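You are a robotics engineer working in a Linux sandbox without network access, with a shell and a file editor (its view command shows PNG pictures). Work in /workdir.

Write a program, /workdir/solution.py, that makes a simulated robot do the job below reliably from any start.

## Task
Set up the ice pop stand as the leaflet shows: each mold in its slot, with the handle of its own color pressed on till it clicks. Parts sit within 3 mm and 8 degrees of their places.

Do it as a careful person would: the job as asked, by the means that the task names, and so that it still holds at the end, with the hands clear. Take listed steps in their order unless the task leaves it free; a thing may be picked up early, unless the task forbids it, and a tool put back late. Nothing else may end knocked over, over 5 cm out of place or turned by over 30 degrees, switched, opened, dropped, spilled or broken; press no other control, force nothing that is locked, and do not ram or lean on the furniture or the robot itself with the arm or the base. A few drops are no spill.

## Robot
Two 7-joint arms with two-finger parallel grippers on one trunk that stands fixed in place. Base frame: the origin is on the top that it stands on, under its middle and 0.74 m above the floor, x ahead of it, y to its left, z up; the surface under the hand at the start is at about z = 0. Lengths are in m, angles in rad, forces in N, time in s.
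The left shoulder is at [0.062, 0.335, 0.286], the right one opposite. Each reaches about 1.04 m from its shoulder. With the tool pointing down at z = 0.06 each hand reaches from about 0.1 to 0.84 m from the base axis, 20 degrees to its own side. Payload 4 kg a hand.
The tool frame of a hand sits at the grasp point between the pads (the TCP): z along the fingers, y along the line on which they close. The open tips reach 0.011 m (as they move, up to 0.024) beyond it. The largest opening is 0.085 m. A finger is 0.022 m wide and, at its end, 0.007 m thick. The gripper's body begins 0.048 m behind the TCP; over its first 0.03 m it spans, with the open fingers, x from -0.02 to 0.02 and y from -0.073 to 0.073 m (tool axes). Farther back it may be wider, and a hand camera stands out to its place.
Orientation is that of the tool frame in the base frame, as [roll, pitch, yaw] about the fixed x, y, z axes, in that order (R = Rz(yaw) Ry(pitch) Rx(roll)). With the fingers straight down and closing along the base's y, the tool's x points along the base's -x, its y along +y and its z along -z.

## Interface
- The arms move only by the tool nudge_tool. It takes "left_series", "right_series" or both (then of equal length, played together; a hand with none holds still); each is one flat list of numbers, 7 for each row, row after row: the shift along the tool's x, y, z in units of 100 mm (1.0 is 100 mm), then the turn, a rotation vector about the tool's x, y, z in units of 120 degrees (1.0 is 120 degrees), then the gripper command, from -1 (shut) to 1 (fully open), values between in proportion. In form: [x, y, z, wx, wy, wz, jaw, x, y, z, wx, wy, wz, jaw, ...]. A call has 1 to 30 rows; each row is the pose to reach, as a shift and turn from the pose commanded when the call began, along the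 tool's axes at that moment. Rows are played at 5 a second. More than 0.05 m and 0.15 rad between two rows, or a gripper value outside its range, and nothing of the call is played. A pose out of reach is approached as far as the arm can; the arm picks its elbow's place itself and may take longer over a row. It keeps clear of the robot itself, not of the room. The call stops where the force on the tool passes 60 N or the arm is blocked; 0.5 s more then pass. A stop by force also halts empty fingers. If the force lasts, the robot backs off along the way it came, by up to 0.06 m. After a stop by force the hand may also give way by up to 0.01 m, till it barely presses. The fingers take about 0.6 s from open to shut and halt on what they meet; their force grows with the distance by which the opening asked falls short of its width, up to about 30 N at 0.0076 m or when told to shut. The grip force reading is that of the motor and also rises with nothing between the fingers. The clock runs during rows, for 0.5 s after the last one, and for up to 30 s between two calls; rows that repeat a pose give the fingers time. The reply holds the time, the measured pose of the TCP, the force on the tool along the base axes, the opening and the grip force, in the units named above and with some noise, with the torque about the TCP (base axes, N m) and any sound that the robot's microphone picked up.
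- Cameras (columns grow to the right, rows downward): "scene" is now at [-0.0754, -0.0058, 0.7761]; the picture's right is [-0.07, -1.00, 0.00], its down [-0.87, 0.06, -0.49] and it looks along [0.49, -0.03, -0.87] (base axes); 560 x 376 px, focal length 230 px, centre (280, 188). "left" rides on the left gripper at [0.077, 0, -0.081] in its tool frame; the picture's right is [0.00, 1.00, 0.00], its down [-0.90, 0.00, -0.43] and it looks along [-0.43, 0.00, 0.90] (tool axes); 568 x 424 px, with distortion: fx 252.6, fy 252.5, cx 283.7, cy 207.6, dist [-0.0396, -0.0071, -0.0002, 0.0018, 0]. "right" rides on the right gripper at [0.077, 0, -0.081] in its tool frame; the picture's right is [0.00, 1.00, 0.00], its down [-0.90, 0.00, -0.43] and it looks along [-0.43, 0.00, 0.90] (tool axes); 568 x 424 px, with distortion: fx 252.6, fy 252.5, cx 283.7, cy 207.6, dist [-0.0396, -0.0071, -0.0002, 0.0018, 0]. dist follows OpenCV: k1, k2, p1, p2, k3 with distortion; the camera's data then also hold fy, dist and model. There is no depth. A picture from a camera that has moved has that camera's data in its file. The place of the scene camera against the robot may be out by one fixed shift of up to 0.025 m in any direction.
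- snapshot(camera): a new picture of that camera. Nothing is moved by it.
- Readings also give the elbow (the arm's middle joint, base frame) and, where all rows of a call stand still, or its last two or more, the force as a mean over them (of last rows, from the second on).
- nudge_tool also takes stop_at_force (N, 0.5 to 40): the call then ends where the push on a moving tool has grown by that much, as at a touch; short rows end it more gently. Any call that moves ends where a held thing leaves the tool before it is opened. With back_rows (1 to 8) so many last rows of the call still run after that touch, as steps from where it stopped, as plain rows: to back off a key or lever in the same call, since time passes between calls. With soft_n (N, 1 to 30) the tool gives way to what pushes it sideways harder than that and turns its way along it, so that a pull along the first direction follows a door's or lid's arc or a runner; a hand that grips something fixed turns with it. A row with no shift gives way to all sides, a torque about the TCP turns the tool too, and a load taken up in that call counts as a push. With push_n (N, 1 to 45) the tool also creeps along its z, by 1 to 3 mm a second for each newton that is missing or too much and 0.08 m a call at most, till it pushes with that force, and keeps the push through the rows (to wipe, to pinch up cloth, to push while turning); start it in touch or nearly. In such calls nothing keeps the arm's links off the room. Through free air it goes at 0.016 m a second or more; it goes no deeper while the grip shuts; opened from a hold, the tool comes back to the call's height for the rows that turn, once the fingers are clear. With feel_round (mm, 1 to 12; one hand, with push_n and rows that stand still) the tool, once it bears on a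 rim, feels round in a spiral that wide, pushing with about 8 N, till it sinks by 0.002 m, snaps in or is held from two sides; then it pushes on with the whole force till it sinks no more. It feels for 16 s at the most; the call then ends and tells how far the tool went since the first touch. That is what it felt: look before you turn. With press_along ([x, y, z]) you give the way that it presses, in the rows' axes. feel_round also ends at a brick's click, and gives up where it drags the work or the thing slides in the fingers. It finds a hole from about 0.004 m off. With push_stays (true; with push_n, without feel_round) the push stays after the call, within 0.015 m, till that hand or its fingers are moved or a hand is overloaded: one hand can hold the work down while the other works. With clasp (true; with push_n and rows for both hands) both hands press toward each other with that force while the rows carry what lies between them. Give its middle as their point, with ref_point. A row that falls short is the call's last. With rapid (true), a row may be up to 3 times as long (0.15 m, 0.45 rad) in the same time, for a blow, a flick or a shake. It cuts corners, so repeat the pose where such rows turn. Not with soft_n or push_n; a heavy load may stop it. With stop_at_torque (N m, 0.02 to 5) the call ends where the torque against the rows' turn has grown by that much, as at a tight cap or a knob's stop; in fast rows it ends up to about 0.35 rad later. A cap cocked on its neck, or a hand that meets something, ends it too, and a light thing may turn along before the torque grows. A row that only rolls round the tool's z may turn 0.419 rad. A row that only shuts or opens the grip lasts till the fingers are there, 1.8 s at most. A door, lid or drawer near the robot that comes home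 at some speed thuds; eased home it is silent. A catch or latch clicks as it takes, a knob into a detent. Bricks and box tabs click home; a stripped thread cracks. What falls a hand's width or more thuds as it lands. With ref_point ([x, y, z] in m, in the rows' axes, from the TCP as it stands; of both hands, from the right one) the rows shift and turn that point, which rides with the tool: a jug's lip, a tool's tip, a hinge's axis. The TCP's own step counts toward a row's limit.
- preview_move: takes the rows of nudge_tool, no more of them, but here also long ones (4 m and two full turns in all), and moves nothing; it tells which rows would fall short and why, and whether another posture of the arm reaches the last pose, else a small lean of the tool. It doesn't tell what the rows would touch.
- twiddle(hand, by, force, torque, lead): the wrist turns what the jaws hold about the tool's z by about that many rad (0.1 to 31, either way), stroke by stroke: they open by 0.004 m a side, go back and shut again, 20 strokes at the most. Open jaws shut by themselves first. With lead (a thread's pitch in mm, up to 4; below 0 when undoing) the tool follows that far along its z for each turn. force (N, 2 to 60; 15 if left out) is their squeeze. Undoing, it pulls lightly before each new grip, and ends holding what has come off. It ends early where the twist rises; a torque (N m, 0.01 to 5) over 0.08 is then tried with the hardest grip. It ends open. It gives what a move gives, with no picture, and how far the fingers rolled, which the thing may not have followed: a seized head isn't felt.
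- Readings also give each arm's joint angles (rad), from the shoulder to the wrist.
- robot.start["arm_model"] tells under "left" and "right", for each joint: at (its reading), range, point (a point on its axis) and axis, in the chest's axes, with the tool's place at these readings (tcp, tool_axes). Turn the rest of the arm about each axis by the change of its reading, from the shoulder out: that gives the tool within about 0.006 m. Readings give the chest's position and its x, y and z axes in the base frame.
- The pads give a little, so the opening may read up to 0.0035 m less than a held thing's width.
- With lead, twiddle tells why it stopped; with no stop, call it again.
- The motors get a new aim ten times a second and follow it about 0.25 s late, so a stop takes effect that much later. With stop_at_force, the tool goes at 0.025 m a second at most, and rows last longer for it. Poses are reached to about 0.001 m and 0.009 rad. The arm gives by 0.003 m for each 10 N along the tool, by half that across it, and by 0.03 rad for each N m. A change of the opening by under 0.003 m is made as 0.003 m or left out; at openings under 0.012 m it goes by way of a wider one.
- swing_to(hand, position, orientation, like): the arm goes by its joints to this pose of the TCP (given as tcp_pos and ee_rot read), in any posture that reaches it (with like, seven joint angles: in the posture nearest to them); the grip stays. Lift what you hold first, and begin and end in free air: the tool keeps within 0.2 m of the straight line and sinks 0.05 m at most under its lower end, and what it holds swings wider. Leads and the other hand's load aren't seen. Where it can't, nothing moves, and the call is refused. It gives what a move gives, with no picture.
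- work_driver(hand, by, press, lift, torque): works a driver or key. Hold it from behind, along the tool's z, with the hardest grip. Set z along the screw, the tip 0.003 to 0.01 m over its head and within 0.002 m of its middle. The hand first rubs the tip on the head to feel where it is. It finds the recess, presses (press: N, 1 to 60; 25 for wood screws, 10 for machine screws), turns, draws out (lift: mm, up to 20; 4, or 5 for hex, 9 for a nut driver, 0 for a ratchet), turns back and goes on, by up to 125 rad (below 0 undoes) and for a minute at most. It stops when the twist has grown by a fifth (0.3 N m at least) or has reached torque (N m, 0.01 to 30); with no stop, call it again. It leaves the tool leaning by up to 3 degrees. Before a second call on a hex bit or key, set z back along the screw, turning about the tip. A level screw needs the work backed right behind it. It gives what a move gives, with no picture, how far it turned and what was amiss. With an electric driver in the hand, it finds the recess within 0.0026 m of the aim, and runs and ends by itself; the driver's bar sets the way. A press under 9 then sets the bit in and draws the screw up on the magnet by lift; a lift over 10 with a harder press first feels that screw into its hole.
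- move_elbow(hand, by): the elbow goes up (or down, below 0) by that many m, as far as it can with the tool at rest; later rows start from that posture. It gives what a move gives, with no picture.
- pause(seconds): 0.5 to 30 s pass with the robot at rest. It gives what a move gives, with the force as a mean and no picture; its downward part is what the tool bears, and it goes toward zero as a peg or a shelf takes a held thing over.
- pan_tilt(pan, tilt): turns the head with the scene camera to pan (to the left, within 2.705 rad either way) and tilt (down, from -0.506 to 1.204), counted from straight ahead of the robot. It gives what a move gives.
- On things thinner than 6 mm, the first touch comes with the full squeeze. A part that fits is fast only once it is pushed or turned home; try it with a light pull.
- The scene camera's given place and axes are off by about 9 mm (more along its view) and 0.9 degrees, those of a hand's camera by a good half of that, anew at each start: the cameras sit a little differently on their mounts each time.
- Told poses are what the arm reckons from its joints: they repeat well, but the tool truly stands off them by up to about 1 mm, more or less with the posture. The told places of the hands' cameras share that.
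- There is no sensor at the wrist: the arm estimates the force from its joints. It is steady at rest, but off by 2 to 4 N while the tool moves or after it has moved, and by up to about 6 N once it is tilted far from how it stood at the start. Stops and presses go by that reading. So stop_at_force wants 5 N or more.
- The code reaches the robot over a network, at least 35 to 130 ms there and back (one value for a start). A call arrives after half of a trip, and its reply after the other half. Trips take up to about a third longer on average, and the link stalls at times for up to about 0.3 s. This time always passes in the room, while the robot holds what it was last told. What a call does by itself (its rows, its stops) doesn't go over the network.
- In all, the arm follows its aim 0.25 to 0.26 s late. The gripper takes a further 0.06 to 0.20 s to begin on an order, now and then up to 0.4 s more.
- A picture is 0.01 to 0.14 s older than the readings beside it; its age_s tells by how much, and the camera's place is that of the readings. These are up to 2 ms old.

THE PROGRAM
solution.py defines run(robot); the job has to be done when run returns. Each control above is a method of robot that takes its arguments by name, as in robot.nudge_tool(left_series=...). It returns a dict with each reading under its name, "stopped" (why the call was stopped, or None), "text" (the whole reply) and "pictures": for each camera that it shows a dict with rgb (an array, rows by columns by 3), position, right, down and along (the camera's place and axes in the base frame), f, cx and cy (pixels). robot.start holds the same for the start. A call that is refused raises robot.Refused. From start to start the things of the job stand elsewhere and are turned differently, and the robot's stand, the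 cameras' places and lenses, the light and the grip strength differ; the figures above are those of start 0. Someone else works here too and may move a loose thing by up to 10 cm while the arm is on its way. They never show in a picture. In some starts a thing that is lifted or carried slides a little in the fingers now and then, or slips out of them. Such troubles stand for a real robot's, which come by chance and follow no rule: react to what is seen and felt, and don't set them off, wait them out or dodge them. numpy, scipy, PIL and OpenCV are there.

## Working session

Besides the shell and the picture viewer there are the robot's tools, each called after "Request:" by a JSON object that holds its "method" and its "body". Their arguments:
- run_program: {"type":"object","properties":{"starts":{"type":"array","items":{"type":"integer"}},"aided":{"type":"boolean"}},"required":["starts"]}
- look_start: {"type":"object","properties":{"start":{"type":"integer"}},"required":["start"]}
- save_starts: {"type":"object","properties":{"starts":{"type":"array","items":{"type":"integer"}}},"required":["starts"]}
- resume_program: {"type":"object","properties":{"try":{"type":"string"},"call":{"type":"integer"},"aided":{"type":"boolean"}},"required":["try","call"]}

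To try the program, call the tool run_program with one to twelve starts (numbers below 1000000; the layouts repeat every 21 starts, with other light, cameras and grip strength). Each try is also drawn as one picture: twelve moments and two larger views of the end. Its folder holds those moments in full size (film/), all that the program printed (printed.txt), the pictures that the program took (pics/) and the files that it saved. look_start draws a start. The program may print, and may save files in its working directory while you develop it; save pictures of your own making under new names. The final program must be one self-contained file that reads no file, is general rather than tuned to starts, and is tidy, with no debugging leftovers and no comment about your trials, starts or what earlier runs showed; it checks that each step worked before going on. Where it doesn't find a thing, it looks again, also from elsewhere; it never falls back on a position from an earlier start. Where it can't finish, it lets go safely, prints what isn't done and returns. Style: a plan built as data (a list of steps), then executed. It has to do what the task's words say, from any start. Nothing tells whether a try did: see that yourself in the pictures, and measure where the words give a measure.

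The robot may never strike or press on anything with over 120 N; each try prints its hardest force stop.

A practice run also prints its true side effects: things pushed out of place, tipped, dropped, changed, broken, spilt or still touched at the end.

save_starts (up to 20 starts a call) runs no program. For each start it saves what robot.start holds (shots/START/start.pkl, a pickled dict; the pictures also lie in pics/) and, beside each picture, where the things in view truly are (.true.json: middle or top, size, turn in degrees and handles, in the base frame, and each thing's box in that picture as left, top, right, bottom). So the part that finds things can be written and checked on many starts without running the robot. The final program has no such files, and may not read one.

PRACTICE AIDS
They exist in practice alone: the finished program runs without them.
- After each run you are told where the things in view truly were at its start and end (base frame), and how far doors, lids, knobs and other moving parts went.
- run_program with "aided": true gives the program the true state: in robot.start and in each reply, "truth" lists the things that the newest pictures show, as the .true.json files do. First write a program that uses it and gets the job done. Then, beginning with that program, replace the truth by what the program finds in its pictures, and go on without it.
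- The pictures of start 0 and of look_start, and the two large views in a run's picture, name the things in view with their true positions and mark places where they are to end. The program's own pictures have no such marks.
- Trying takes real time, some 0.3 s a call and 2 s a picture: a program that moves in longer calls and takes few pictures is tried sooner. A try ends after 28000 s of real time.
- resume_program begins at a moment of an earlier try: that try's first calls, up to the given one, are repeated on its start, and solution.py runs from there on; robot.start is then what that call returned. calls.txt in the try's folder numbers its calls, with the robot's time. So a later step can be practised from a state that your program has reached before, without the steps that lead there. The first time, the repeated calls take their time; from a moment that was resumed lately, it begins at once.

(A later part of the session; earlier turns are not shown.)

```bash
cd /workdir && cat src/m_job.py
```

```text
# ---------------------------------------------------------------- keeping track of things

def note(*a): pass


class Scout:
    """Finds the things on the table, and keeps what is known of them up to date."""

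    def __init__(self, crew):
        self.crew, self.bench = crew, crew.bench
        self.first_sight, self.readings = None, []

    def find_table(self):
        crew, bench = self.crew, self.bench
        view = crew.snapshot(crew.head)
        stand, sure = Stand.match(view, (0.33, 0), (0.16, 0.32))
        table, also = match_table(view)
        if sure < 0.7 or also < 0.3:
            crew.link.call("pan_tilt", pan=RANDOM.uniform(-0.15, 0.15), tilt=1.1)
            for arm in crew.arms:
                arm.slide(shift(np.clip(arm.chain.shoulder[1] - arm.pose[1, 3], -0.1, 0.1) * Y) @ arm.pose)
            raise Trouble("the stand or the table is not in the picture")
        bench.stand, bench.table, self.first_sight = stand, table, stand
        crew.head.white = Stand.white([view], stand)

    def calibrate(self, name):
        """Learns where a hand's camera truly sits; the first such look also corrects the head's camera."""
        crew, bench, arm = self.crew, self.bench, getattr(self.crew, name)
        middle = bench.stand[:3, 3] + Stand.TOP * Z
        views = crew.looks(arm, middle, 0.22, 3, size=0.08, twist=-3)
        views += crew.looks(arm, middle, 0.22, 2, views, size=0.08, twist=3)
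        stand, agreement = Stand.calibrate(views, middle[:2])
        note("calibrated", name, difference(np.eye(4), arm.camera.fix) * U, place_of(stand) * [1e3, 1e3, 1], agreement, arm.camera.white * 100)
        if agreement.min() < 0.55:
            raise Trouble("the views of the stand do not agree")
        if bench.stand is self.first_sight:
            error = stand[:3, 3] - bench.stand[:3, 3]
            bench.table, crew.head.fix = shift(error) @ bench.table, shift(error @ told_pose(crew.link.robot.start["pictures"]["scene"])[:3, :3])
        bench.stand = stand

    def read_leaflet(self):
        """Reads which colour goes in which slot, with one hand's camera after the other."""
        crew, bench = self.crew, self.bench
        arm = crew.arms[1 - len(self.readings) % 2]
        panel = bench.table[:3, 3] + [0.17, -0.1, 0.07]
        self.readings.append(crew.look(arm, panel, 0.3, self.readings[-2:-1], along=unit(X - 0.7 * Z)))
        pose, colours, sure = Leaflet.read(self.readings[-1], bench.table[:2, 3] + [0.25, 0])
        note("leaflet", place_of(pose) * [1e3, 1e3, 1], colours, sure)
        if sure < (0.5 if len(self.readings) < 3 else 0.3):
            raise Trouble("the leaflet cannot be read")
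        bench.leaflet = pose
        for part in bench.parts:
            part.slot = colours.index(part.colour)

    def survey(self):
        """Finds the trays beside the stand, and all parts."""
        crew, bench = self.crew, self.bench
        trays, all_views = [], []
        for arm, side in ((crew.right, -1), (crew.left, 1)):
            middle = bench.table[:3, 3] + [-0.02, side * 0.29, 0.03]
            views = crew.looks(arm, middle, 0.3, 3, size=0.1)
            tray, sure = match_tray(views, middle[:2])
            note("tray", place_of(tray) * [1e3, 1e3, 1], sure)
            if sure < 0.3:
                raise Trouble("a tray is not to be seen")
            trays.append(tray)
            all_views += views
            bench.trays = [tray_solids(True).at(T) for T in trays]
            self.recognise(views)
        bench.leaflet = Leaflet.align(bench.leaflet, self.readings[-1:] + all_views, bench.things())
        self.find_lost(all_views)
        handles = [part.pose[:3, 3] for part in bench.parts if part.kind is HANDLE]
        with_posts = min(trays, key=lambda T: sum(np.linalg.norm(T[:3, 3] - spot) for spot in handles))
        bench.trays = [tray_solids(T is with_posts).at(T) for T in trays]

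    def recognise(self, views):
        """Searches the views for the lost parts, the handles first."""
        bench = self.bench
        for part in bench.lost()[::-1]:
            fit = part.search(views, bench.things(part), bench.on_table)
            if fit is not None and bench.on_table(fit.pose[None, :3, 3])[0]:
                note("search", part.name, fit.pose[:3, 3] * 1000, fit.pose[:3, 2], round(fit.support, 2), fit.hits)
                if fit.support > 0.6 and (fit.hits >= 20).sum() >= 2:
                    bench.settle(part, fit.pose)

    def find_lost(self, views=()):
        """Looks for lost parts: where their colour shows, where they were last seen, and all over the table."""
        crew, bench = self.crew, self.bench
        sweep = carry(bench.table, np.r_[grid([-0.42, -0.21, 0, 0.21, 0.42], [-0.2, 0.08], [0]), grid([-0.38, 0.38], [0.26], [0])])
        leads = [(0.2, part, part.last_seen) for part in bench.lost() if part.last_seen is not None]
        leads += [(2 + np.linalg.norm(spot - (spot if part.last_seen is None else part.last_seen)), part, spot)
                  for part in bench.lost() for spot in sweep]
        visits = []

        def cost(option):
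            (price, part, spot), arm = option
            again = sum(2.5 if arm is other else 0.6 for seen, other in visits if np.linalg.norm((spot - seen)[:2]) < 0.06)
            return price + again + 0.7 * crew.nearest(spot).index(arm) + (arm.camera.white.min() > 0.99)

        while bench.lost():
            if len(visits) > 36:
                raise Impasse(f"nowhere to be seen: {', '.join(part.name for part in bench.lost())}")
            for view in [*views, crew.snapshot(crew.head)]:
                leads += [(1.5 * abs(np.log10(area / 0.002)), part, spot) for part in bench.lost() for spot, area in part.glimpses(view)
                          if bench.on_table(spot[None])[0] and not bench.walls().hide(view.eye, spot[None])[0]]
            (price, _, spot), arm = min(((lead, arm) for lead in leads if lead[1].pose is None for arm in crew.arms), key=cost)
            visits.append((spot, arm))
            note("looking at", spot * 1000, arm.name, round(price, 2), [part.name for part in bench.lost()])
            views = []
            with suppress(Trouble):
                views = crew.looks(arm, np.r_[spot[:2] + RANDOM.normal(size=2) * 0.008, 0.03], 0.25, 3, size=0.07)
                self.recognise(views)

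    def check_around(self, target, views):
        """Brings the target and the loose parts near it up to date; raises if one is no longer where it was."""
        gone, middle = [], target.pose
        for part in self.bench.parts:
            if part.holder is None and part.pose is not None and not part.installed and apart(part.pose, middle)[0] < 0.2:
                start, spread = self.bench.expected(part)
                fit = part.fit(start, views, self.bench.things(part), spread)
                note("  around" if part is not target else "  target", part.name, difference(part.pose, fit.pose) * U, round(fit.support, 2), fit.sought)
                if fit.good:
                    part.place = fit.pose
                elif part.alarms < 4 and fit.sought.sum() > 25 if part is target else part.alarms < 2 and fit.refuted:
                    part.alarms += 1
                    part.lose()
                    gone.append(part.name)
        if gone:
            raise Trouble(f"no longer in place: {', '.join(gone)}")

    def check_hold(self, arm, view):
        """Refines how the part lies in the hand; raises if it has shifted, which the hand's own camera cannot gauge."""
        part = arm.load
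        fit = part.fit(arm.measured_hold, [view], self.bench.things(part), Part.FAST, holder=arm)
        note("  hold", part.name, difference(arm.measured_hold, fit.pose) * U, fit.hits, fit.sought, round(arm.gap * 1000, 1))
        if fit.good:
            arm.hold = fit.pose
        if fit.hits[0] < (0.65 - 0.15 * arm.reviews) * fit.sought[0] - 4:
            raise Trouble(f"the {part.name} may have slid in the fingers")

    def measure_hold(self, arm, views):
        """Measures how the part lies in the hand from both hands' cameras; raises if they show something else."""
        part = arm.load
        fit = part.fit_held(views, self.bench.things(part))
        note("  measured", part.name, difference(arm.hold, fit.pose) * U, round(fit.support, 2), fit.sought, round(arm.gap * 1000, 1))
        if fit.support > 0.45:
            arm.hold = arm.measured_hold = fit.pose
        elif fit.sought.sum() > 30 and (fit.support < 0.25 or apart(arm.hold, fit.pose)[0] > 0.003):
            raise Trouble(f"the {part.name} cannot be made out in the hand")

    def check_stand(self, views):
        """Measures where the stand is; raises if it has been moved."""
        bench = self.bench

        def fit_from(T, spread, reaches):
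            blockers = Solids.join(part.solids().at(T @ inv(bench.stand)) if part.installed else part.solids() for part in bench.parts)
            return Fit(T, views, partial(Stand.edges, blockers=blockers), spread, reaches)

        fit = fit_from(bench.stand, FLAT / 10, (6, 3, 2))
        note("  stand", difference(bench.stand, fit.pose) * U, round(fit.support, 2), fit.sought)
        if fit.support > 0.5:
            bench.move_stand(fit.pose)
        elif fit.sought.sum() > 40:
            patches = [(part.colour, carry(inv(bench.stand) @ part.pose, np.outer([0.02, 0.04], Z))) for part in bench.parts if part.installed]
            fit = fit_from(Stand.match(views[-1], bench.stand[:2, 3], (0.13, 0.13), patches)[0], FLAT, (12, 8, 5, 3, 2))
            if fit.support > 0.5:
                bench.move_stand(fit.pose)
            raise Trouble("the stand is not where it was")

    def check_seated(self, part, views):
        """Raises if the views show that the part is not in its seat."""
        bench = self.bench
        fit = part.fit(bench.seat(part), views, bench.things(part), Part.KNOWN * min(len(views), 2))
        note("  seated", part.name, difference(bench.seat(part), fit.pose) * U, round(fit.support, 2), fit.sought)
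        bench.settle(part, fit.pose if fit.good and fit.hits.sum() > 25 else bench.seat(part))
        if not part.installed or (fit.support < 0.3 and fit.sought.sum() > 30 and part.alarms < 4):
            part.alarms += 1
            part.lose()
            raise Trouble(f"the {part.name} is not in its seat")


# ---------------------------------------------------------------- the job

class Job:
    """The steps of the job, and the handling of parts that they are made of."""

    TOUCH, PRESSES = 8, (22, 30, 38)
    CALLS_PER_STEP = 900

    def __init__(self, robot):
        self.bench = Bench()
        self.crew = Crew(robot, self.bench)
        self.scout, self.planner = Scout(self.crew), Planner(self.crew)

    def back_out(self):
        """Takes the hands back up the way they came."""
        for arm in self.crew.arms:
            if arm.load is None and arm.jaw == -1:
                arm.release()
            while arm.way_back:
                arm.slide(arm.way_back.pop())

    def grip(self, arm, part, grasp, floor=Solids.boxes()):
        """The last stretch to a grasp, by touch; checks that the fingers have shut on the expected width."""
        kind = part.kind
        target, width = part.pose @ kind.grasps[grasp], kind.widths[grasp]
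        hold = target @ kind.holds[grasp]
        target = shift(max(1.5 * MM - hand_room(target[None], width[None], kind.openings[[grasp]], floor, ())[0], 0) * Z) @ target
        part.doubt(grasp)
        arm.slide(target @ NEAR)
        arm.way_back.append(arm.pose)
        arm.slide(target, 0.005, stop_at_force=self.TOUCH)
        note("  down", str(self.crew.link.reading["stopped"])[:18], difference(target, arm.pose) * U)
        if apart(arm.pose, target)[0] < 0.004:
            for aim in sorted({max(width - kind.bite, 0), 0}, reverse=True):
                arm.set_gap(aim)
                note("  shut", round(arm.gap * 1000, 1), round(width * 1000, 1), arm.read("grasp_force"), arm.read("ft_force"))
                if max(aim + 2 * MM * (aim > 0), width - 0.005, MM) < arm.gap < width + 0.004:
                    arm.take(part, inv(arm.pose) @ hold)
                    arm.way_back = []
                    return
            arm.set_gap(kind.openings[grasp])
        if part.holder is None:
            part.lose()
        raise Trouble(f"the fingers did not get hold of the {part.name}")

    def pick_up(self, part, pick):
        crew, kind, arm = self.crew, part.kind, pick.arm
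        note("pick", part.name, arm.name, round(pick.cost, 1), "width", round(kind.widths[pick.grasp] * 1000), round(kind.openings[pick.grasp] * 1000), "at", kind.grasps[pick.grasp][:3, 3] * 1000, "tool z", (part.pose @ kind.grasps[pick.grasp])[:3, 2], part.pose[:3, 3] * 1000)
        part.picks[arm] += 1
        arm.set_gap(kind.openings[pick.grasp])
        crew.move(arm, pick.postures[0], pick.postures[::2])
        arm.way_back = [arm.pose]
        views = [crew.snapshot(arm.camera)]
        self.scout.check_around(part, views)
        arm.slide(part.pose @ kind.grasps[pick.grasp] @ NEAR)
        self.scout.check_around(part, views + [crew.snapshot(arm.camera)])
        self.grip(arm, part, pick.grasp, self.bench.ground())
        arm.way_back = [shift(lift) @ arm.pose for lift in pick.lifts[::-1]]
        arm.slide(arm.way_back[-1], 0.008)
        arm.slide(arm.way_back[0])
        arm.way_back = []
        self.scout.check_hold(arm, crew.snapshot(arm.camera))

    def hand_over(self, giver, grasp, goal, path):
        crew, part, taker = self.crew, giver.load, giver.other
        note("hand over at", giver.chain.forward(goal)[2][:3, 3] * 1000, giver.chain.forward(goal)[2][:3, 2], taker.chain.forward(path[-1])[2][:3, 2], part.kind.costs[grasp])

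        def look():
            self.scout.measure_hold(giver, [crew.snapshot(giver.camera), crew.snapshot(taker.camera)])
            if (grasp not in self.planner.takeovers(part, giver.hold, giver.gap)[0]
                    or taker.trace(taker.q, part.pose @ part.kind.grasps[grasp], self.bench.airspace()) is None):
                raise Trouble(f"the {part.name} has slid in the fingers")

        crew.move(giver, goal)
        taker.set_gap(part.kind.openings[grasp] + 0.005)
        crew.move(taker, path[0])
        taker.way_back = [taker.pose]
        look()
        taker.slide(part.pose @ part.kind.grasps[grasp] @ NEAR @ shift(-0.005 * Z))
        look()
        self.grip(taker, part, grasp)
        giver.way_back = [giver.pose @ shift(-0.07 * Z)]
        giver.release()
        self.back_out()
        self.scout.measure_hold(taker, [crew.snapshot(giver.camera), crew.snapshot(taker.camera)])

    def lay_aside(self, arm):
        """Puts the held part down on a free piece of the table."""
        part, path = arm.load, self.planner.resting_place(arm)
        if path is None:
            raise Trouble(f"there is no room to put the {part.name} down")
        note("lay aside", part.name, arm.chain.forward(path[-1])[2][:3, 3] * 1000)
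        self.crew.move(arm, path[0], path[::2])
        arm.way_back = [arm.pose]
        arm.slide(arm.chain.forward(path[-1])[2], 0.005, stop_at_force=self.TOUCH)
        arm.release()
        part.lose()
        part.doubts[:] = 0
        arm.way_back.append(arm.pose @ NEAR)
        self.back_out()

    def put_in(self, arm, path):
        """Lowers the held part into its seat, correcting by sight on the way; a handle is pressed till it clicks."""
        crew, bench, scout, part = self.crew, self.bench, self.scout, arm.load

        def aim(height):
            return shift(height * Z) @ bench.seat(part, part.pose) @ inv(arm.hold)

        def height():
            return (part.pose - bench.seat(part))[2, 3]

        def correct():
            view = crew.snapshot(arm.camera)
            scout.check_hold(arm, view)
            scout.check_stand([view])
            if not self.planner.fits_in(part, aim(0)[None], arm.gap)[0] or arm.trace(arm.q, aim(0), self.planner.world(arm), 0) is None:
                raise Trouble(f"the {part.name} has slid in the fingers")
            arm.slide(aim(height()))
            return view

        crew.move(arm, path[0], path[::2])
        arm.way_back = [arm.pose]
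        view = correct()
        if part.kind is HANDLE:
            scout.check_seated(part.twin, [view])
        arm.way_back.append(arm.pose)
        clicks = crew.link.clicks
        for pause in part.kind.pauses:
            if arm.slide(aim(pause), 0.005, stop_at_force=self.TOUCH):
                raise Trouble(f"the {part.name} met something")
            correct()
        arm.slide(aim(-0.005), 0.005, stop_at_force=self.TOUCH)
        note("  seat", str(crew.link.reading["stopped"])[:18], difference(bench.seat(part, part.pose), part.pose) * U, arm.read("ft_force"))
        if height() > (0.006 if part.kind is MOLD else 0.012):
            raise Trouble(f"the {part.name} does not go in")
        if part.kind is HANDLE:
            for force in self.PRESSES:
                if crew.link.clicks == clicks:
                    arm.slide(shift(-0.03 * Z) @ arm.pose, 0.002, stop_at_force=force)
                    note("  press", force, str(crew.link.reading["stopped"])[:18], difference(bench.seat(part, part.pose), part.pose) * U, arm.read("ft_force"), crew.link.clicks - clicks)
            if crew.link.clicks == clicks:
                raise Trouble(f"the {part.name} did not click")
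            part.clicked = True
        arm.release()
        arm.way_back = [shift((arm.way_back[-1] - arm.pose)[2, 3] * Z) @ arm.pose]
        self.back_out()
        scout.check_seated(part, [crew.snapshot(arm.camera)])

    def examine(self, arm):
        """A second opinion, from the other hand's camera, on how a part is held; if that fails it is put down."""
        crew, part = self.crew, arm.load
        arm.reviews += 1
        try:
            views = [*crew.looks(arm.other, part.pose[:3, 3], 0.22, 2, size=0.02), crew.snapshot(arm.camera)]
            self.scout.measure_hold(arm, views[::-1])
        except Trouble:
            return self.lay_aside(arm)
        if arm.reviews > 4:
            self.lay_aside(arm)
        if part.kind is HANDLE and part.twin.installed:
            self.scout.check_seated(part.twin, views)

    def fetch(self, parts):
        """Picks up the first of the parts that is easy to reach; a neighbour that is in the way is laid aside."""
        if len(self.bench.lost()) > 2:
            self.scout.survey()
        self.scout.find_lost()
        picks = []
        for part in parts:
            pick = None if part.pose is None or part.installed else self.planner.pick(part)
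            if pick is not None and pick.cost < 12:
                return self.pick_up(part, pick)
            picks.append((np.inf if pick is None else pick.cost, part, pick))
        cost, part, pick = min(picks, key=lambda option: option[0])
        for _, blocked, _ in picks if cost > 20 else ():
            for other in self.bench.neighbours(blocked):
                freed = self.planner.pick(blocked, other)
                away = self.planner.pick(other) if freed is not None and freed.cost < cost - 8 else None
                if away is not None:
                    self.pick_up(other, away)
                    return self.lay_aside(away.arm)
        if pick is not None:
            return self.pick_up(part, pick)
        if not all(part.installed for part in parts):
            for part in parts:
                part.lose()
            raise Trouble("no part of this step can be picked up")

    def deliver(self, arm):
        """Takes the held part one stage on: into its seat, else to the other hand, else back to the table."""
        path = self.planner.way_in(arm, arm.load, arm.hold, arm.gap)
        if path is not None:
            return self.put_in(arm, path)
        meeting = self.planner.meeting(arm)
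        return self.lay_aside(arm) if meeting is None else self.hand_over(arm, *meeting)

    def fill(self, kind, slots):
        """Installs the parts of one kind in these slots; a handle's mold comes first if it is missing."""
        parts = [part for slot in slots for part in self.bench.parts if part.kind is kind and part.slot == slot]
        for arm in self.crew.arms:
            if arm.load is not None:
                self.examine(arm)
        for _ in range(8 * len(parts)):
            waiting = [part for part in parts if not part.installed]
            waiting = [part.twin for part in waiting if kind is HANDLE and not part.twin.installed] or waiting
            arm = next((arm for arm in self.crew.arms if arm.load is not None), None)
            if not waiting:
                return
            if arm is None:
                self.fetch(waiting)
            elif arm.load in waiting:
                self.deliver(arm)
            else:
                self.lay_aside(arm)
        raise Trouble("the parts do not get to their seats")

    def inspect(self, kind):
        """Checks from three sides that all parts of one kind are seated, having made good what was found amiss."""
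        self.fill(kind, range(6))
        middle = self.bench.stand[:3, 3] + 0.08 * Z
        views = self.crew.looks(self.crew.arms[RANDOM.integers(2)], middle, 0.25, 3, size=0.08)
        self.scout.check_stand(views)
        for part in self.bench.parts:
            if part.kind is kind:
                self.scout.check_seated(part, views)

    def withdraw(self):
        """Puts down whatever is still held, and takes the hands clear."""
        for arm in self.crew.arms:
            if arm.load is not None:
                self.lay_aside(arm)
        for arm in self.crew.arms if self.bench.table is not None else ():
            self.crew.make_way(arm)

    def attempt(self, title, action, tries):
        """Carries out one step, and tries again from a safe position after any trouble."""
        limit = self.crew.link.calls + self.CALLS_PER_STEP
        for _ in range(tries):
            try:
                self.back_out()
                action()
                return True
            except (Trouble, Slip, Impasse) as trouble:
                print(f"{title}: {trouble}")
                if isinstance(trouble, Impasse) or self.crew.link.calls > limit:
                    break
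        return False


def run(robot):
    job = Job(robot)
    scout, back_row, front_row = job.scout, (2, 1, 0), (5, 4, 3)
    plan = [
        ("find the table and the stand", scout.find_table, 4),
        ("calibrate the left hand's camera", partial(scout.calibrate, "left"), 4),
        ("calibrate the right hand's camera", partial(scout.calibrate, "right"), 4),
        ("read the leaflet", scout.read_leaflet, 6),
        ("find the trays and the parts", scout.survey, 3),
        ("put the back row's molds in", partial(job.fill, MOLD, back_row), 24),
        ("put the front row's molds in", partial(job.fill, MOLD, front_row), 24),
        ("check the molds", partial(job.inspect, MOLD), 12),
        ("press the back row's handles on", partial(job.fill, HANDLE, back_row), 24),
        ("press the front row's handles on", partial(job.fill, HANDLE, front_row), 24),
        ("check the handles", partial(job.inspect, HANDLE), 12),
    ]
    while plan and job.attempt(*plan[0]):
        plan.pop(0)
    undone = [title for title, _, _ in plan]
    if not job.attempt("take the hands clear", job.withdraw, 4):
        undone.append("take the hands clear")
    if undone:
        print("Not done:", "; ".join(undone))
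        print("Not in place:", ", ".join(part.name for part in job.bench.parts if not part.installed) or "nothing")
```

```bash
cd /workdir && cat src/e_view.py src/h_colour.py src/h_kinds.py src/i_parts.py
```

```text
# ---------------------------------------------------------------- pictures

class Camera:
    """What has been learnt about one camera: its offset from its told place, and its white."""

    def __init__(self, name):
        self.name, self.fix, self.white = name, np.eye(4), np.ones(3)


def told_pose(picture):
    axes = Rotation.from_matrix(np.c_[picture["right"], picture["down"], picture["along"]])
    return frame(axes.as_matrix(), picture["position"])


class View:
    """A picture freed of lens distortion, with the robot as it stood when it was taken."""

    def __init__(self, picture, camera, robot, tools):
        self.camera, self.robot, self.tools = camera, robot, tools
        self.K = np.array([[picture["f"], 0, picture["cx"]], [0, picture.get("fy", picture["f"]), picture["cy"]], Z])
        self.rgb = cv2.undistort(picture["rgb"], self.K, np.array(picture.get("dist", np.zeros(5)))) / np.float32(255)
        self.size = np.array(self.rgb.shape[1::-1])
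        self.told = told_pose(picture)
        self.pale = cv2.GaussianBlur(self.rgb.min(2), (0, 0), 0.6)

    @property
    def pose(self):
        return self.told @ self.camera.fix

    @property
    def eye(self):
        return self.pose[:3, 3]

    @cached_property
    def paint(self):
        return paints(self.rgb, self.camera.white)

    @cached_property
    def veil(self):
        """The pixels in which the robot hides the table."""
        uv = grid(np.arange(2, self.size[1], 5), np.arange(2, self.size[0], 5))[:, ::-1]
        rays = self.rays(uv)
        ends = self.eye + rays * np.minimum(self.eye[2] / np.maximum(-rays[:, 2:], 0.01), 1)
        coarse = self.robot.hide(self.eye, ends, MM).reshape(len(range(2, self.size[1], 5)), -1)
        return cv2.resize(coarse.astype(np.uint8), tuple(self.size), interpolation=cv2.INTER_NEAREST) > 0

    def rays(self, uv):
        return unit(np.c_[uv, np.ones(len(uv))] @ np.linalg.inv(self.K).T @ self.pose[:3, :3].T)

    def project(self, P, T=np.eye(4), pose=None):
        """Pixels of the points P of a body at T; T and the camera's pose may be batches."""
        h = carry(frame(self.K) @ inv(self.pose if pose is None else pose) @ T, P)
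        return np.where(h[..., 2:] > 0.01, h[..., :2] / np.maximum(h[..., 2:], 0.01), -1000.0)

    def within(self, uv, border=3):
        return ((uv >= border) & (uv < self.size - 1 - border)).all(-1)

    def shows(self, P, blockers=Solids.boxes()):
        """Whether the points lie in the picture with nothing in front of them."""
        return self.within(self.project(P)) & ~(self.robot + blockers).hide(self.eye, P, MM)

    def pick(self, image, uv):
        """The nearest pixels."""
        u, v = np.moveaxis(np.clip(uv + 0.5, 0, self.size - 1).astype(int), -1, 0)
        return image[v, u]

    @staticmethod
    def scan(image, uv, normals, offsets):
        """Profiles of the image through the pixels uv along the normals."""
        lines = (uv[:, None] + offsets[:, None] * normals[:, None]).astype(np.float32)
        if not len(lines):
            return np.zeros(lines.shape[:2] + image.shape[2:])
        return cv2.remap(image, lines, None, cv2.INTER_LINEAR, borderMode=cv2.BORDER_REPLICATE)


def solve(misses, spread, step, slack):
    """Robust least squares: the step, about as large as `spread` at most, that makes the misses (pixels) small."""
    size = len(spread)
    for _ in range(4):
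        r = misses(step + np.vstack([np.zeros(size), 1e-6 * np.eye(size)]))
        J = (r[1:] - r[0]) / 1e-6 * spread[:, None]
        weighted = J / (1 + (r[0] / slack) ** 2) / (2 * slack) ** 2
        step = step - spread * np.linalg.solve(weighted @ J.T + np.eye(size), weighted @ r[0] + step / spread)
    return step


class Marks:
    """Edges found in one view: points of a body, and where the picture shows them."""

    def __init__(self, view, points, normals, pixels, found):
        self.view, self.sought = view, len(found)
        self.points, self.normals, self.pixels = points[found], normals[found], pixels[found]

    def misses(self, T, pose=None):
        return ((self.view.project(self.points, T, pose) - self.pixels) * self.normals).sum(-1)


class Fit:
    """A pose fitted to the edges that `measure` finds; a held body's pose is in its holder's tool frame."""

    def __init__(self, start, views, measure, spread, reaches, holder=None):
        anchors = [np.eye(4) if holder is None else view.tools[holder.name] for view in views]

        def misses(step):
            return np.concatenate([m.misses(A @ nudged(start, step)) for m, A in zip(self.marks, anchors)], -1)

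        step = np.zeros(6)
        for reach in reaches:
            self.marks = [measure(view, A @ nudged(start, step), reach) for view, A in zip(views, anchors)]
            step = solve(misses, spread, step, max(0.5, reach / 4))
        self.pose = nudged(start, step)
        self.sought = np.array([m.sought for m in self.marks])
        self.hits = np.array([(np.abs(m.misses(A @ self.pose)) < 1.3).sum() for m, A in zip(self.marks, anchors)])
        self.support = self.hits.sum() / (self.sought.sum() + 10)
        self.merit = self.hits.sum() * self.support ** 2
        self.refuted = self.sought[-1] > 25 and self.hits[-1] < 0.3 * self.sought[-1]
        self.good = self.support > 0.5 and not self.refuted


FLAT = np.array([0.02, 0.02, 1e-5, 1e-5, 1e-5, 0.2])


def placed(places):
    """Poses on the table from (x, y, degrees); at 0 degrees a thing's x points to the robot's right."""
    places = np.asarray(places, float)
    return shift(places * [1, 1, 0]) @ spin(Z, places[..., 2] - 90)


def place_of(T):
    return np.array([T[0, 3], T[1, 3], np.degrees(np.arctan2(T[1, 1], T[0, 1]))])


def best_place(score, middle, reach, step):
    """The pose on the table with the highest score, sought from coarse to fine, and that score."""
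    middle, reach, step = np.array([middle, reach, step], float)
    for _ in range(3):
        places = middle + grid(*(np.arange(-r, r + s / 2, s) for r, s in zip(reach, step)))
        values = np.concatenate([score(placed(some)) for some in np.array_split(places, len(places) // 2000 + 1)])
        middle, reach, step = places[values.argmax()], step, step / 3
    return placed(middle), values.max()


def outline(half_x, half_y, z, spacing, corner=5):
    """Points (m) along the sides of a rectangle given in mm, and their outward normals."""
    rows = [(t, s * half_y, z, 0, s, 0) for s in (1, -1)
            for t in np.linspace(corner - half_x, half_x - corner, int(2 * half_x / spacing) + 1)]
    rows += [(s * half_x, t, z, s, 0, 0) for s in (1, -1)
             for t in np.linspace(corner - half_y, half_y - corner, int(2 * half_y / spacing) + 1)]
    rows = np.array(rows, float)
    return rows[:, :3] * MM, rows[:, 3:]


def white_edges(view, T, reach, points, outward, blockers=Solids.boxes()):
    """Where a flat white face ends near the points of its outline."""
    shown = view.shows(carry(T, points), blockers) & view.shows(carry(T, points - 3 * MM * outward), blockers)
    points, outward = points[shown], outward[shown]
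    uv, rows = view.project(points, T), np.arange(len(points))
    normals = unit(view.project(points + MM * np.cross(Z, outward), T) - uv)[:, ::-1] * [-1, 1]
    offsets = np.arange(-reach - 1, reach + 1.1, 0.25)
    profile = view.scan(view.pale, uv, normals, offsets)
    fall = profile[:, :-8] - profile[:, 8:]
    white = profile[:, :-8] > 0.75 * profile.max(1, keepdims=True)
    best = (np.minimum(fall, 0.3) * white + 0.1 * fall).argmax(1)
    peak = np.maximum(fall - 0.5 * fall[rows, best, None], 0) * (np.abs(np.arange(fall.shape[1]) - best[:, None]) < 7)
    offset = peak @ offsets[4:-4] / (peak.sum(1) + 1e-9)
    return Marks(view, points, normals, uv + offset[:, None] * normals, fall[rows, best] > 0.04)
# ---------------------------------------------------------------- colours

COLOURS = ("red", "orange", "yellow", "green", "blue", "purple")


def paints(rgb, white):
    """For each colour, how much every pixel looks like it: 0 to 1, with 0.5 at the border of the class."""
    glare = np.interp((rgb[..., 0] > 0.98).mean(), [0.03, 0.2], [0, 1])
    rgb = cv2.GaussianBlur(rgb, (0, 0), 0.7)
    clipped = np.clip((rgb.max(2) - 0.92) / 0.06, 0, 1)
    rgb = rgb * (white.max() / white).astype(np.float32)
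    hue, tint, light = np.moveaxis(cv2.cvtColor(rgb, cv2.COLOR_RGB2HSV), -1, 0)
    tint = tint * light / (light + 0.02)
    redness = rgb[..., 0] - rgb[..., 1]

    def band(low, high, soft):
        return ((high - low) / 2 - np.abs((hue - (low + high) / 2 + 180) % 360 - 180)) / soft

    # The wood has the hue of the orange parts, but less tint and, at its reddest, less red over green.
    wood = redness[(band(22, 40, 1) > 0) & (tint > 0.4) & (tint < 0.64)]
    reddest = np.percentile(wood, 98) if len(wood) > 5000 else 0.3
    vivid = np.maximum((tint - 0.72) / 0.14, (redness - np.minimum(0.47 * light + 0.01, max(reddest, 0.22) + 0.035)) / 0.1)
    bright_yellow = np.minimum((hue - 45) / 12, (tint - 0.35 - 0.25 * glare) / 0.3)
    margins = {"red": (band(-18, 11, 10), (tint - 0.4 + 0.1 * clipped) / 0.3),
               "orange": (band(11, 36, 8), vivid),
               "yellow": (band(36, 70, 10), np.maximum((tint - 0.68) / 0.2, bright_yellow)),
               "green": (band(75, 150, 30), (tint - 0.25 + 0.08 * clipped) / 0.3),
               "blue": (band(190 - 25 * clipped, 245, 25), (tint - 0.25 + 0.12 * clipped) / 0.3),
               "purple": (band(250, 335, 30), (tint - 0.22 + 0.08 * clipped) / 0.3)}
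    return {name: np.clip(0.5 + np.minimum(*pair), 0, 1).astype(np.float32) for name, pair in margins.items()}
# ---------------------------------------------------------------- molds and handles

class Kind:
    """The shape of a part about its middle (z up when installed, x along its width) and the ways to grip it.

    Sizes are in mm, heights from the part's lower end. A pinch is (closing axis, height, width, depths of
    the finger tips beyond that height, rolls about the part's z that the pads can even out, cost, whether
    the part can be installed with it). `bite` is how far under the part's width the fingers are driven: with
    the full squeeze, a tapered part that slips is shot far away. `pauses` are the heights over its seat at
    which the part is looked at on its way in.
    """

    def __init__(self, name, length, hulls, boxes, pinches, bite, pauses):
        self.name, self.bite, self.pauses = name, bite * MM, np.array(pauses) * MM
        middle = self.middle = Z * length / 2 * MM
        self.hulls = [loft(*sections) - middle for sections in hulls]
        self.solids = Solids.boxes(*boxes).at(shift(-middle))
        self.skin = self.solids.skin(0.012)
        corners = np.vstack([hull[1::4] for hull in self.hulls])
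        self.cloud = np.vstack([corners * [0.85, 0.8, 0.98], np.outer(np.linspace(-0.8, 0.8, 9), middle)])
        self.core = self.cloud * [0.7, 0.7, 0.9]
        columns = []
        for axis, height, width, depths, rolls, cost, final in pinches:
            lean, depth, side, roll, play = grid(np.arange(-168, 181, 12), depths, [0, 180], rolls, [10, 5]).T
            hold = inv(shift(height * MM * Z - middle) @ spin(axis, lean) @ spin(Z, side + 90 * axis[0]) @ DOWN
                       @ shift(np.outer(depth * MM - finger_tip(width * MM), Z)))
            costs = cost + (max(depths) - depth) / 8 + np.abs(roll) / 6 + 0.8 * (10 - play)
            fits = final & (np.abs(lean) < 40)
            columns.append((spin(Z, roll) @ inv(hold), hold, np.full(len(hold), width * MM), (width + play) * MM,
                            costs + np.where(fits, np.abs(lean) / 30, 0), fits))
        self.grasps, self.holds, self.widths, self.openings, self.costs, self.final = map(np.concatenate, zip(*columns))


MOLD = Kind("mold", 82,
            hulls=[[(18.5, 8.5, 3, 0), (23, 13, 5, 82)]],
            boxes=[(-20, 20, -10, 10, 0, 28), (-21.5, 21.5, -11.5, 11.5, 28, 55), (-23, 23, -13, 13, 55, 82)],
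            pinches=[(Y, 74, 26, [14], [0], 0, True), (X, 74, 46, [14], [0], 1, True),
                     *((X, z, 38 + z / 9, [2, 5, 8, 12], [0, -12, 12], abs(z - 32) / 30, False) for z in (4, 18, 32, 46, 60, 76)),
                     *((Y, z, 18 + z / 9, [2, 8, 14], [0], abs(z - 32) / 30, False) for z in (4, 18, 32, 46, 60, 76))],
            bite=4, pauses=[49])
HANDLE = Kind("handle", 102,
              hulls=[[(4, 1.5, 1, 0), (6, 2, 1.5, 4), (6, 2, 1.5, 50)],
                     [(17.5, 8, 3, 49), (19.5, 9.5, 3, 51), (19.5, 9.5, 3, 56)],
                     [(25, 15, 3, 55), (27, 17, 3, 61)],
                     [(8, 4.75, 4, 60), (11.5, 5.3, 4, 90), (10.5, 5.3, 4, 97.5), (6, 4, 2, 102)]],
              boxes=[(-6, 6, -2, 2, 0, 49), (-19.5, 19.5, -9.5, 9.5, 49, 55), (-27, 27, -17, 17, 55, 61),
                     (-9.5, 9.5, -5, 5, 61, 78), (-11.5, 11.5, -5.3, 5.3, 78, 102)],
              pinches=[(Y, 86, 10.6, [16, 19], [0], 0, True), (X, 86, 23, [16, 19], [0], 2.5, True),
                       (X, 57, 54, [2, 7, 12], [0], 0, False), (Y, 57, 34, [2, 7, 12], [0], 0, False),
                       *((X, z, 12, [3, 5, 7, 10], [0, -15, 15], (40 - z) / 25, False) for z in (4, 12, 22, 31)),
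                       *((Y, z, 4, [3, 5, 7, 10], [0], (40 - z) / 25, False) for z in (4, 12, 22, 31)),
                       *((X, z, 23, [0, 3, 6], [0], 1, False) for z in (78, 94)),
                       *((Y, z, 10.6, [0, 5, 10], [0], 1, False) for z in (78, 94))],
              bite=85, pauses=[65, 16])
class Part:
    """One mold or handle: where it is believed to be, and how to see it."""

    # How far a pose may be from its estimate: anywhere, where it was last seen, standing upright there,
    # anywhere between the pads, or unmoved between them.
    FREE = np.array([0.01, 0.01, 0.01, 0.2, 0.2, 0.2])
    KNOWN = np.array([0.001, 0.001, 0.001, 0.03, 0.03, 0.03])
    UPRIGHT = np.array([0.002, 0.002, 0.0002, 0.001, 0.001, 0.03])
    HELD = np.array([0.004, 0.001, 0.004, 0.04, 0.12, 0.04])
    FAST = np.array([0.0005, 0.0005, 0.0005, 0.009, 0.005, 0.009])

    def __init__(self, kind, colour):
        self.kind, self.colour, self.name = kind, colour, f"{colour} {kind.name}"
        self.place = self.last_seen = self.holder = self.twin = self.slot = None
        self.installed = self.clicked = False
        self.doubts, self.picks, self.alarms = np.zeros(len(kind.grasps)), Counter(), 0

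    @property
    def pose(self):
        return self.place if self.holder is None else self.holder.pose @ self.holder.hold

    def lose(self):
        if self.pose is not None:
            self.last_seen = self.pose[:3, 3] * [1, 1, 0]
        if self.holder is not None:
            self.holder.load = None
        self.place, self.holder, self.installed = None, None, False

    def doubt(self, grasp):
        """Makes this grasp and those like it less attractive."""
        distance, angle = apart(self.kind.grasps, self.kind.grasps[grasp])
        self.doubts += 2.5 * ((distance < 0.012) & (angle < 20))

    def solids(self):
        return Solids.boxes() if self.pose is None else self.kind.solids.at(self.pose)

    def contour(self, view, T):
        """Points of the part that lie on its outline in the view, their pixels and outward normals."""
        rings = []
        for hull in self.kind.hulls:
            uv = view.project(hull, T)
            order = cv2.convexHull(uv.astype(np.float32), returnPoints=False)[:, 0]
            if len(order) < 3 or np.abs(uv).max() >= 1000:
                return np.zeros((0, 3)), np.zeros((0, 2)), np.zeros((0, 2))
            order = np.r_[order, order[0]]
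            sides = np.diff(uv[order], axis=0)
            rings.append((hull[order], uv[order[:-1]], unit(sides)[:, ::-1] * [1, -1], np.linalg.norm(sides, axis=1)))
        outline = []
        for k, (corners, _, normals, lengths) in enumerate(rings):
            run = np.r_[0, np.cumsum(lengths)]
            at = np.arange(1, run[-1], max(2.5, run[-1] / 120))
            points = np.stack([np.interp(at, run, c) for c in corners.T], 1)
            uv, normals = view.project(points, T), normals[np.searchsorted(run, at) - 1]
            clear = np.ones(len(at), bool)
            for _, starts, outward, _ in rings[:k] + rings[k + 1:]:
                for probe in (uv, uv + 3 * normals):
                    clear &= (probe @ outward.T - (starts * outward).sum(1)).max(1) > 0
            outline.append((points[clear], uv[clear], normals[clear]))
        return (np.vstack(column) for column in zip(*outline))

    def edges(self, view, T, reach, blockers):
        """Where the part's colour ends near each visible point of its outline."""
        points, uv, normals = self.contour(view, T)
        P = carry(T, points)
        depth = np.linalg.norm(P - view.eye, axis=1, keepdims=True)
        shown = view.shows(P, blockers) & view.shows(view.eye + depth * view.rays(uv - 2 * normals), blockers)
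        shown &= ~self.twin.solids().hide(view.eye, view.eye + view.rays(uv + 3 * normals), MM)
        points, uv, normals = points[shown], uv[shown], normals[shown]
        offsets = np.arange(-reach - 3.5, reach + 3.6, 0.5)
        paint, rgb = (view.scan(image, uv, normals, offsets) for image in (view.paint[self.colour], view.rgb))
        offsets, rows = offsets[3:-3], np.arange(len(uv))
        slope = rgb[:, 2:-4] - rgb[:, 4:-2]
        fall = paint[:, :-6] - paint[:, 6:]
        best = (fall + np.minimum(np.linalg.norm(slope, axis=2), 0.2) - 0.3 * np.abs(offsets) / reach).argmax(1)
        contrast = np.maximum((slope * unit(rgb[rows, best + 1] - rgb[rows, best + 6])[:, None]).sum(2), 0)
        offset = offsets[best]
        for _ in range(2):
            weight = contrast ** 2 * np.exp(-(offsets - offset[:, None]) ** 2 / 2.5) + 1e-12
            offset = weight @ offsets / weight.sum(1)
        found = (fall[rows, best] > 0.3) & (reach > 2 or self.fills(view, T, blockers))
        return Marks(view, points, normals, uv + offset[:, None] * normals, found)

    def fills(self, view, T, blockers):
        """Whether the part's colour fills its outline, and is not just the blend at another thing's border."""
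        core = carry(T, self.kind.core)
        painted = view.pick(view.paint[self.colour], view.project(core))[view.shows(core, blockers)] > 0.4
        return len(painted) < 4 or painted.mean() > 0.35

    def fit(self, start, views, blockers, spread=FREE, reaches=(8, 5, 3, 2), holder=None):
        return Fit(start, views, partial(self.edges, blockers=blockers), spread, reaches, holder)

    def traces(self, views):
        """Masks of the part's colour, and a function that tells how far poses stick out of them."""
        masks, fields = [], []
        for view in views:
            mask = view.paint[self.colour] > 0.5
            spots = np.argwhere(mask)
            twin = self.twin.solids().hide(view.eye, view.eye + view.rays(spots[:, ::-1]), MM)
            mask[tuple(spots[twin].T)] = False
            unknown = view.veil | (np.max(list(view.paint.values()), 0) > 0.5)
            mask = cv2.morphologyEx((mask & ~view.veil).astype(np.uint8), cv2.MORPH_OPEN, np.ones((2, 2)))
            mask = cv2.morphologyEx(mask, cv2.MORPH_CLOSE, np.ones((3, 3)))
            field = 1 - 1 / (1 + cv2.distanceTransform(1 - mask, cv2.DIST_L2, 3) / 4)
            field[unknown] = np.minimum(field[unknown], 0.5)
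            field[[0, -1]] = field[:, [0, -1]] = 0.5
            masks.append(mask)
            fields.append(field)

        def misfit(T, points=self.kind.cloud):
            return np.mean([view.pick(field, view.project(points, T)).mean(-1) for view, field in zip(views, fields)], 0)

        return masks, misfit

    @staticmethod
    def blobs(view, mask, area):
        """The downward rays through the mask's blobs of at least that area (pixels), and the blobs' areas."""
        _, _, stats, middles = cv2.connectedComponentsWithStats(mask)
        rays, areas = view.rays(middles[1:]), stats[1:, cv2.CC_STAT_AREA]
        keep = (areas > area) & (rays[:, 2] < -0.15)
        return rays[keep], areas[keep]

    def glimpses(self, view):
        """Spots on the table at which the view shows the part's colour, each with how much of it (m^2)."""
        rays, areas = self.blobs(view, self.traces([view])[0][0], 15)
        ranges = (0.025 - view.eye[2]) / rays[:, 2]
        return zip(view.eye + rays * ranges[:, None], areas * (ranges / view.K[0, 0]) ** 2)

    def search(self, views, blockers, allowed):
        """The best fit anywhere in the views where `allowed(points)` holds; None if nothing has its colour."""
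        masks, misfit = self.traces(views)
        rays = [self.blobs(view, mask, 60)[0] for view, mask in zip(views, masks)]
        spots = np.vstack([view.eye + r * (height - view.eye[2]) / r[:, 2:] for view, r in zip(views, rays)
                           for height in np.arange(0.015, 0.15, 0.012)])
        spots = spots[allowed(spots)]
        spots = spots[np.argsort(misfit(shift(spots), 0.006 * grid([-1, 1], [-1, 1], [-1, 1])))]
        fits = []
        while len(spots) and len(fits) < 12 and not any(fit.support > 0.75 for fit in fits):
            fits += [self.fit(T, views, blockers) for T in self.guesses(spots[0], misfit)]
            spots = spots[np.linalg.norm(spots - spots[0], axis=1) > 0.04]
        return max(fits, key=lambda fit: fit.merit, default=None)

    def fit_held(self, views, blockers):
        """The part's pose in the hand, sought more widely if it is not where it was."""
        arm = self.holder
        fits = [self.fit(arm.hold, views, blockers, self.HELD, holder=arm)]
        if fits[0].support < 0.7:
            x, z, angle = grid([-0.012, 0, 0.012], [-0.012, 0, 0.012], np.arange(-45, 46, 15)).T
            pads = shift(0.012 * Z)
            holds = np.concatenate([shift(np.c_[x, 0 * x, z]) @ pads @ spin(Y, angle) @ inv(pads) @ arm.hold,
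                                    inv(self.kind.grasps[np.abs(self.kind.widths - arm.gap - 0.002) < 0.004])])
            misfit = self.traces(views[-1:])[1](views[-1].tools[arm.name] @ holds)
            fits += [self.fit(T, views, blockers, self.HELD, (14, 10, 6, 3, 2), arm) for T in holds[np.argsort(misfit)[:10]]]
        return max(fits, key=lambda fit: fit.merit * (1.1 if fit is fits[0] else 1))

    def guesses(self, spot, misfit):
        """Three unlike poses near the spot that keep the part inside its colour, by a random search."""
        yaw, tilt, roll = grid(np.arange(0, 360, 20), [0, 0, 75, 90, 108, 180], [0, 0, 90]).T
        poses = nudged(shift(spot) @ spin(Z, yaw) @ spin(X, tilt) @ spin(Z, roll), RANDOM.normal(size=(len(yaw), 6)) * 0.005)
        for size, count in ((1, 160), (1, 80), (0.8, 50), (0.6, 30), (0.5, 20), (0.4, 14), (0.3, 10), (0.2, 10), (0.15, 3)):
            steps = RANDOM.normal(size=(max(500 // len(poses), 3), len(poses), 6)) * size * [.012, .012, .012, .15, .15, .2]
            steps[0] = 0
            tries = nudged(poses, steps)
            tries[..., 2, 3] -= np.minimum(carry(tries, self.kind.cloud)[..., 2].min(-1), 0)
            costs = misfit(tries)
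            poses, costs = tries[costs.argmin(0), np.arange(len(poses))], costs.min(0)
            poses = poses[np.argsort(costs)]
            alike = (poses[:, :3, 2] @ poses[:, :3, 2].T > 0.95) & (np.abs(poses[:, :3, 0] @ poses[:, :3, 0].T) > 0.93)
            poses = poses[np.argsort(np.tril(alike, -1).sum(1) > (2 if count > 20 else 0), kind="stable")[:count]]
        return poses
```

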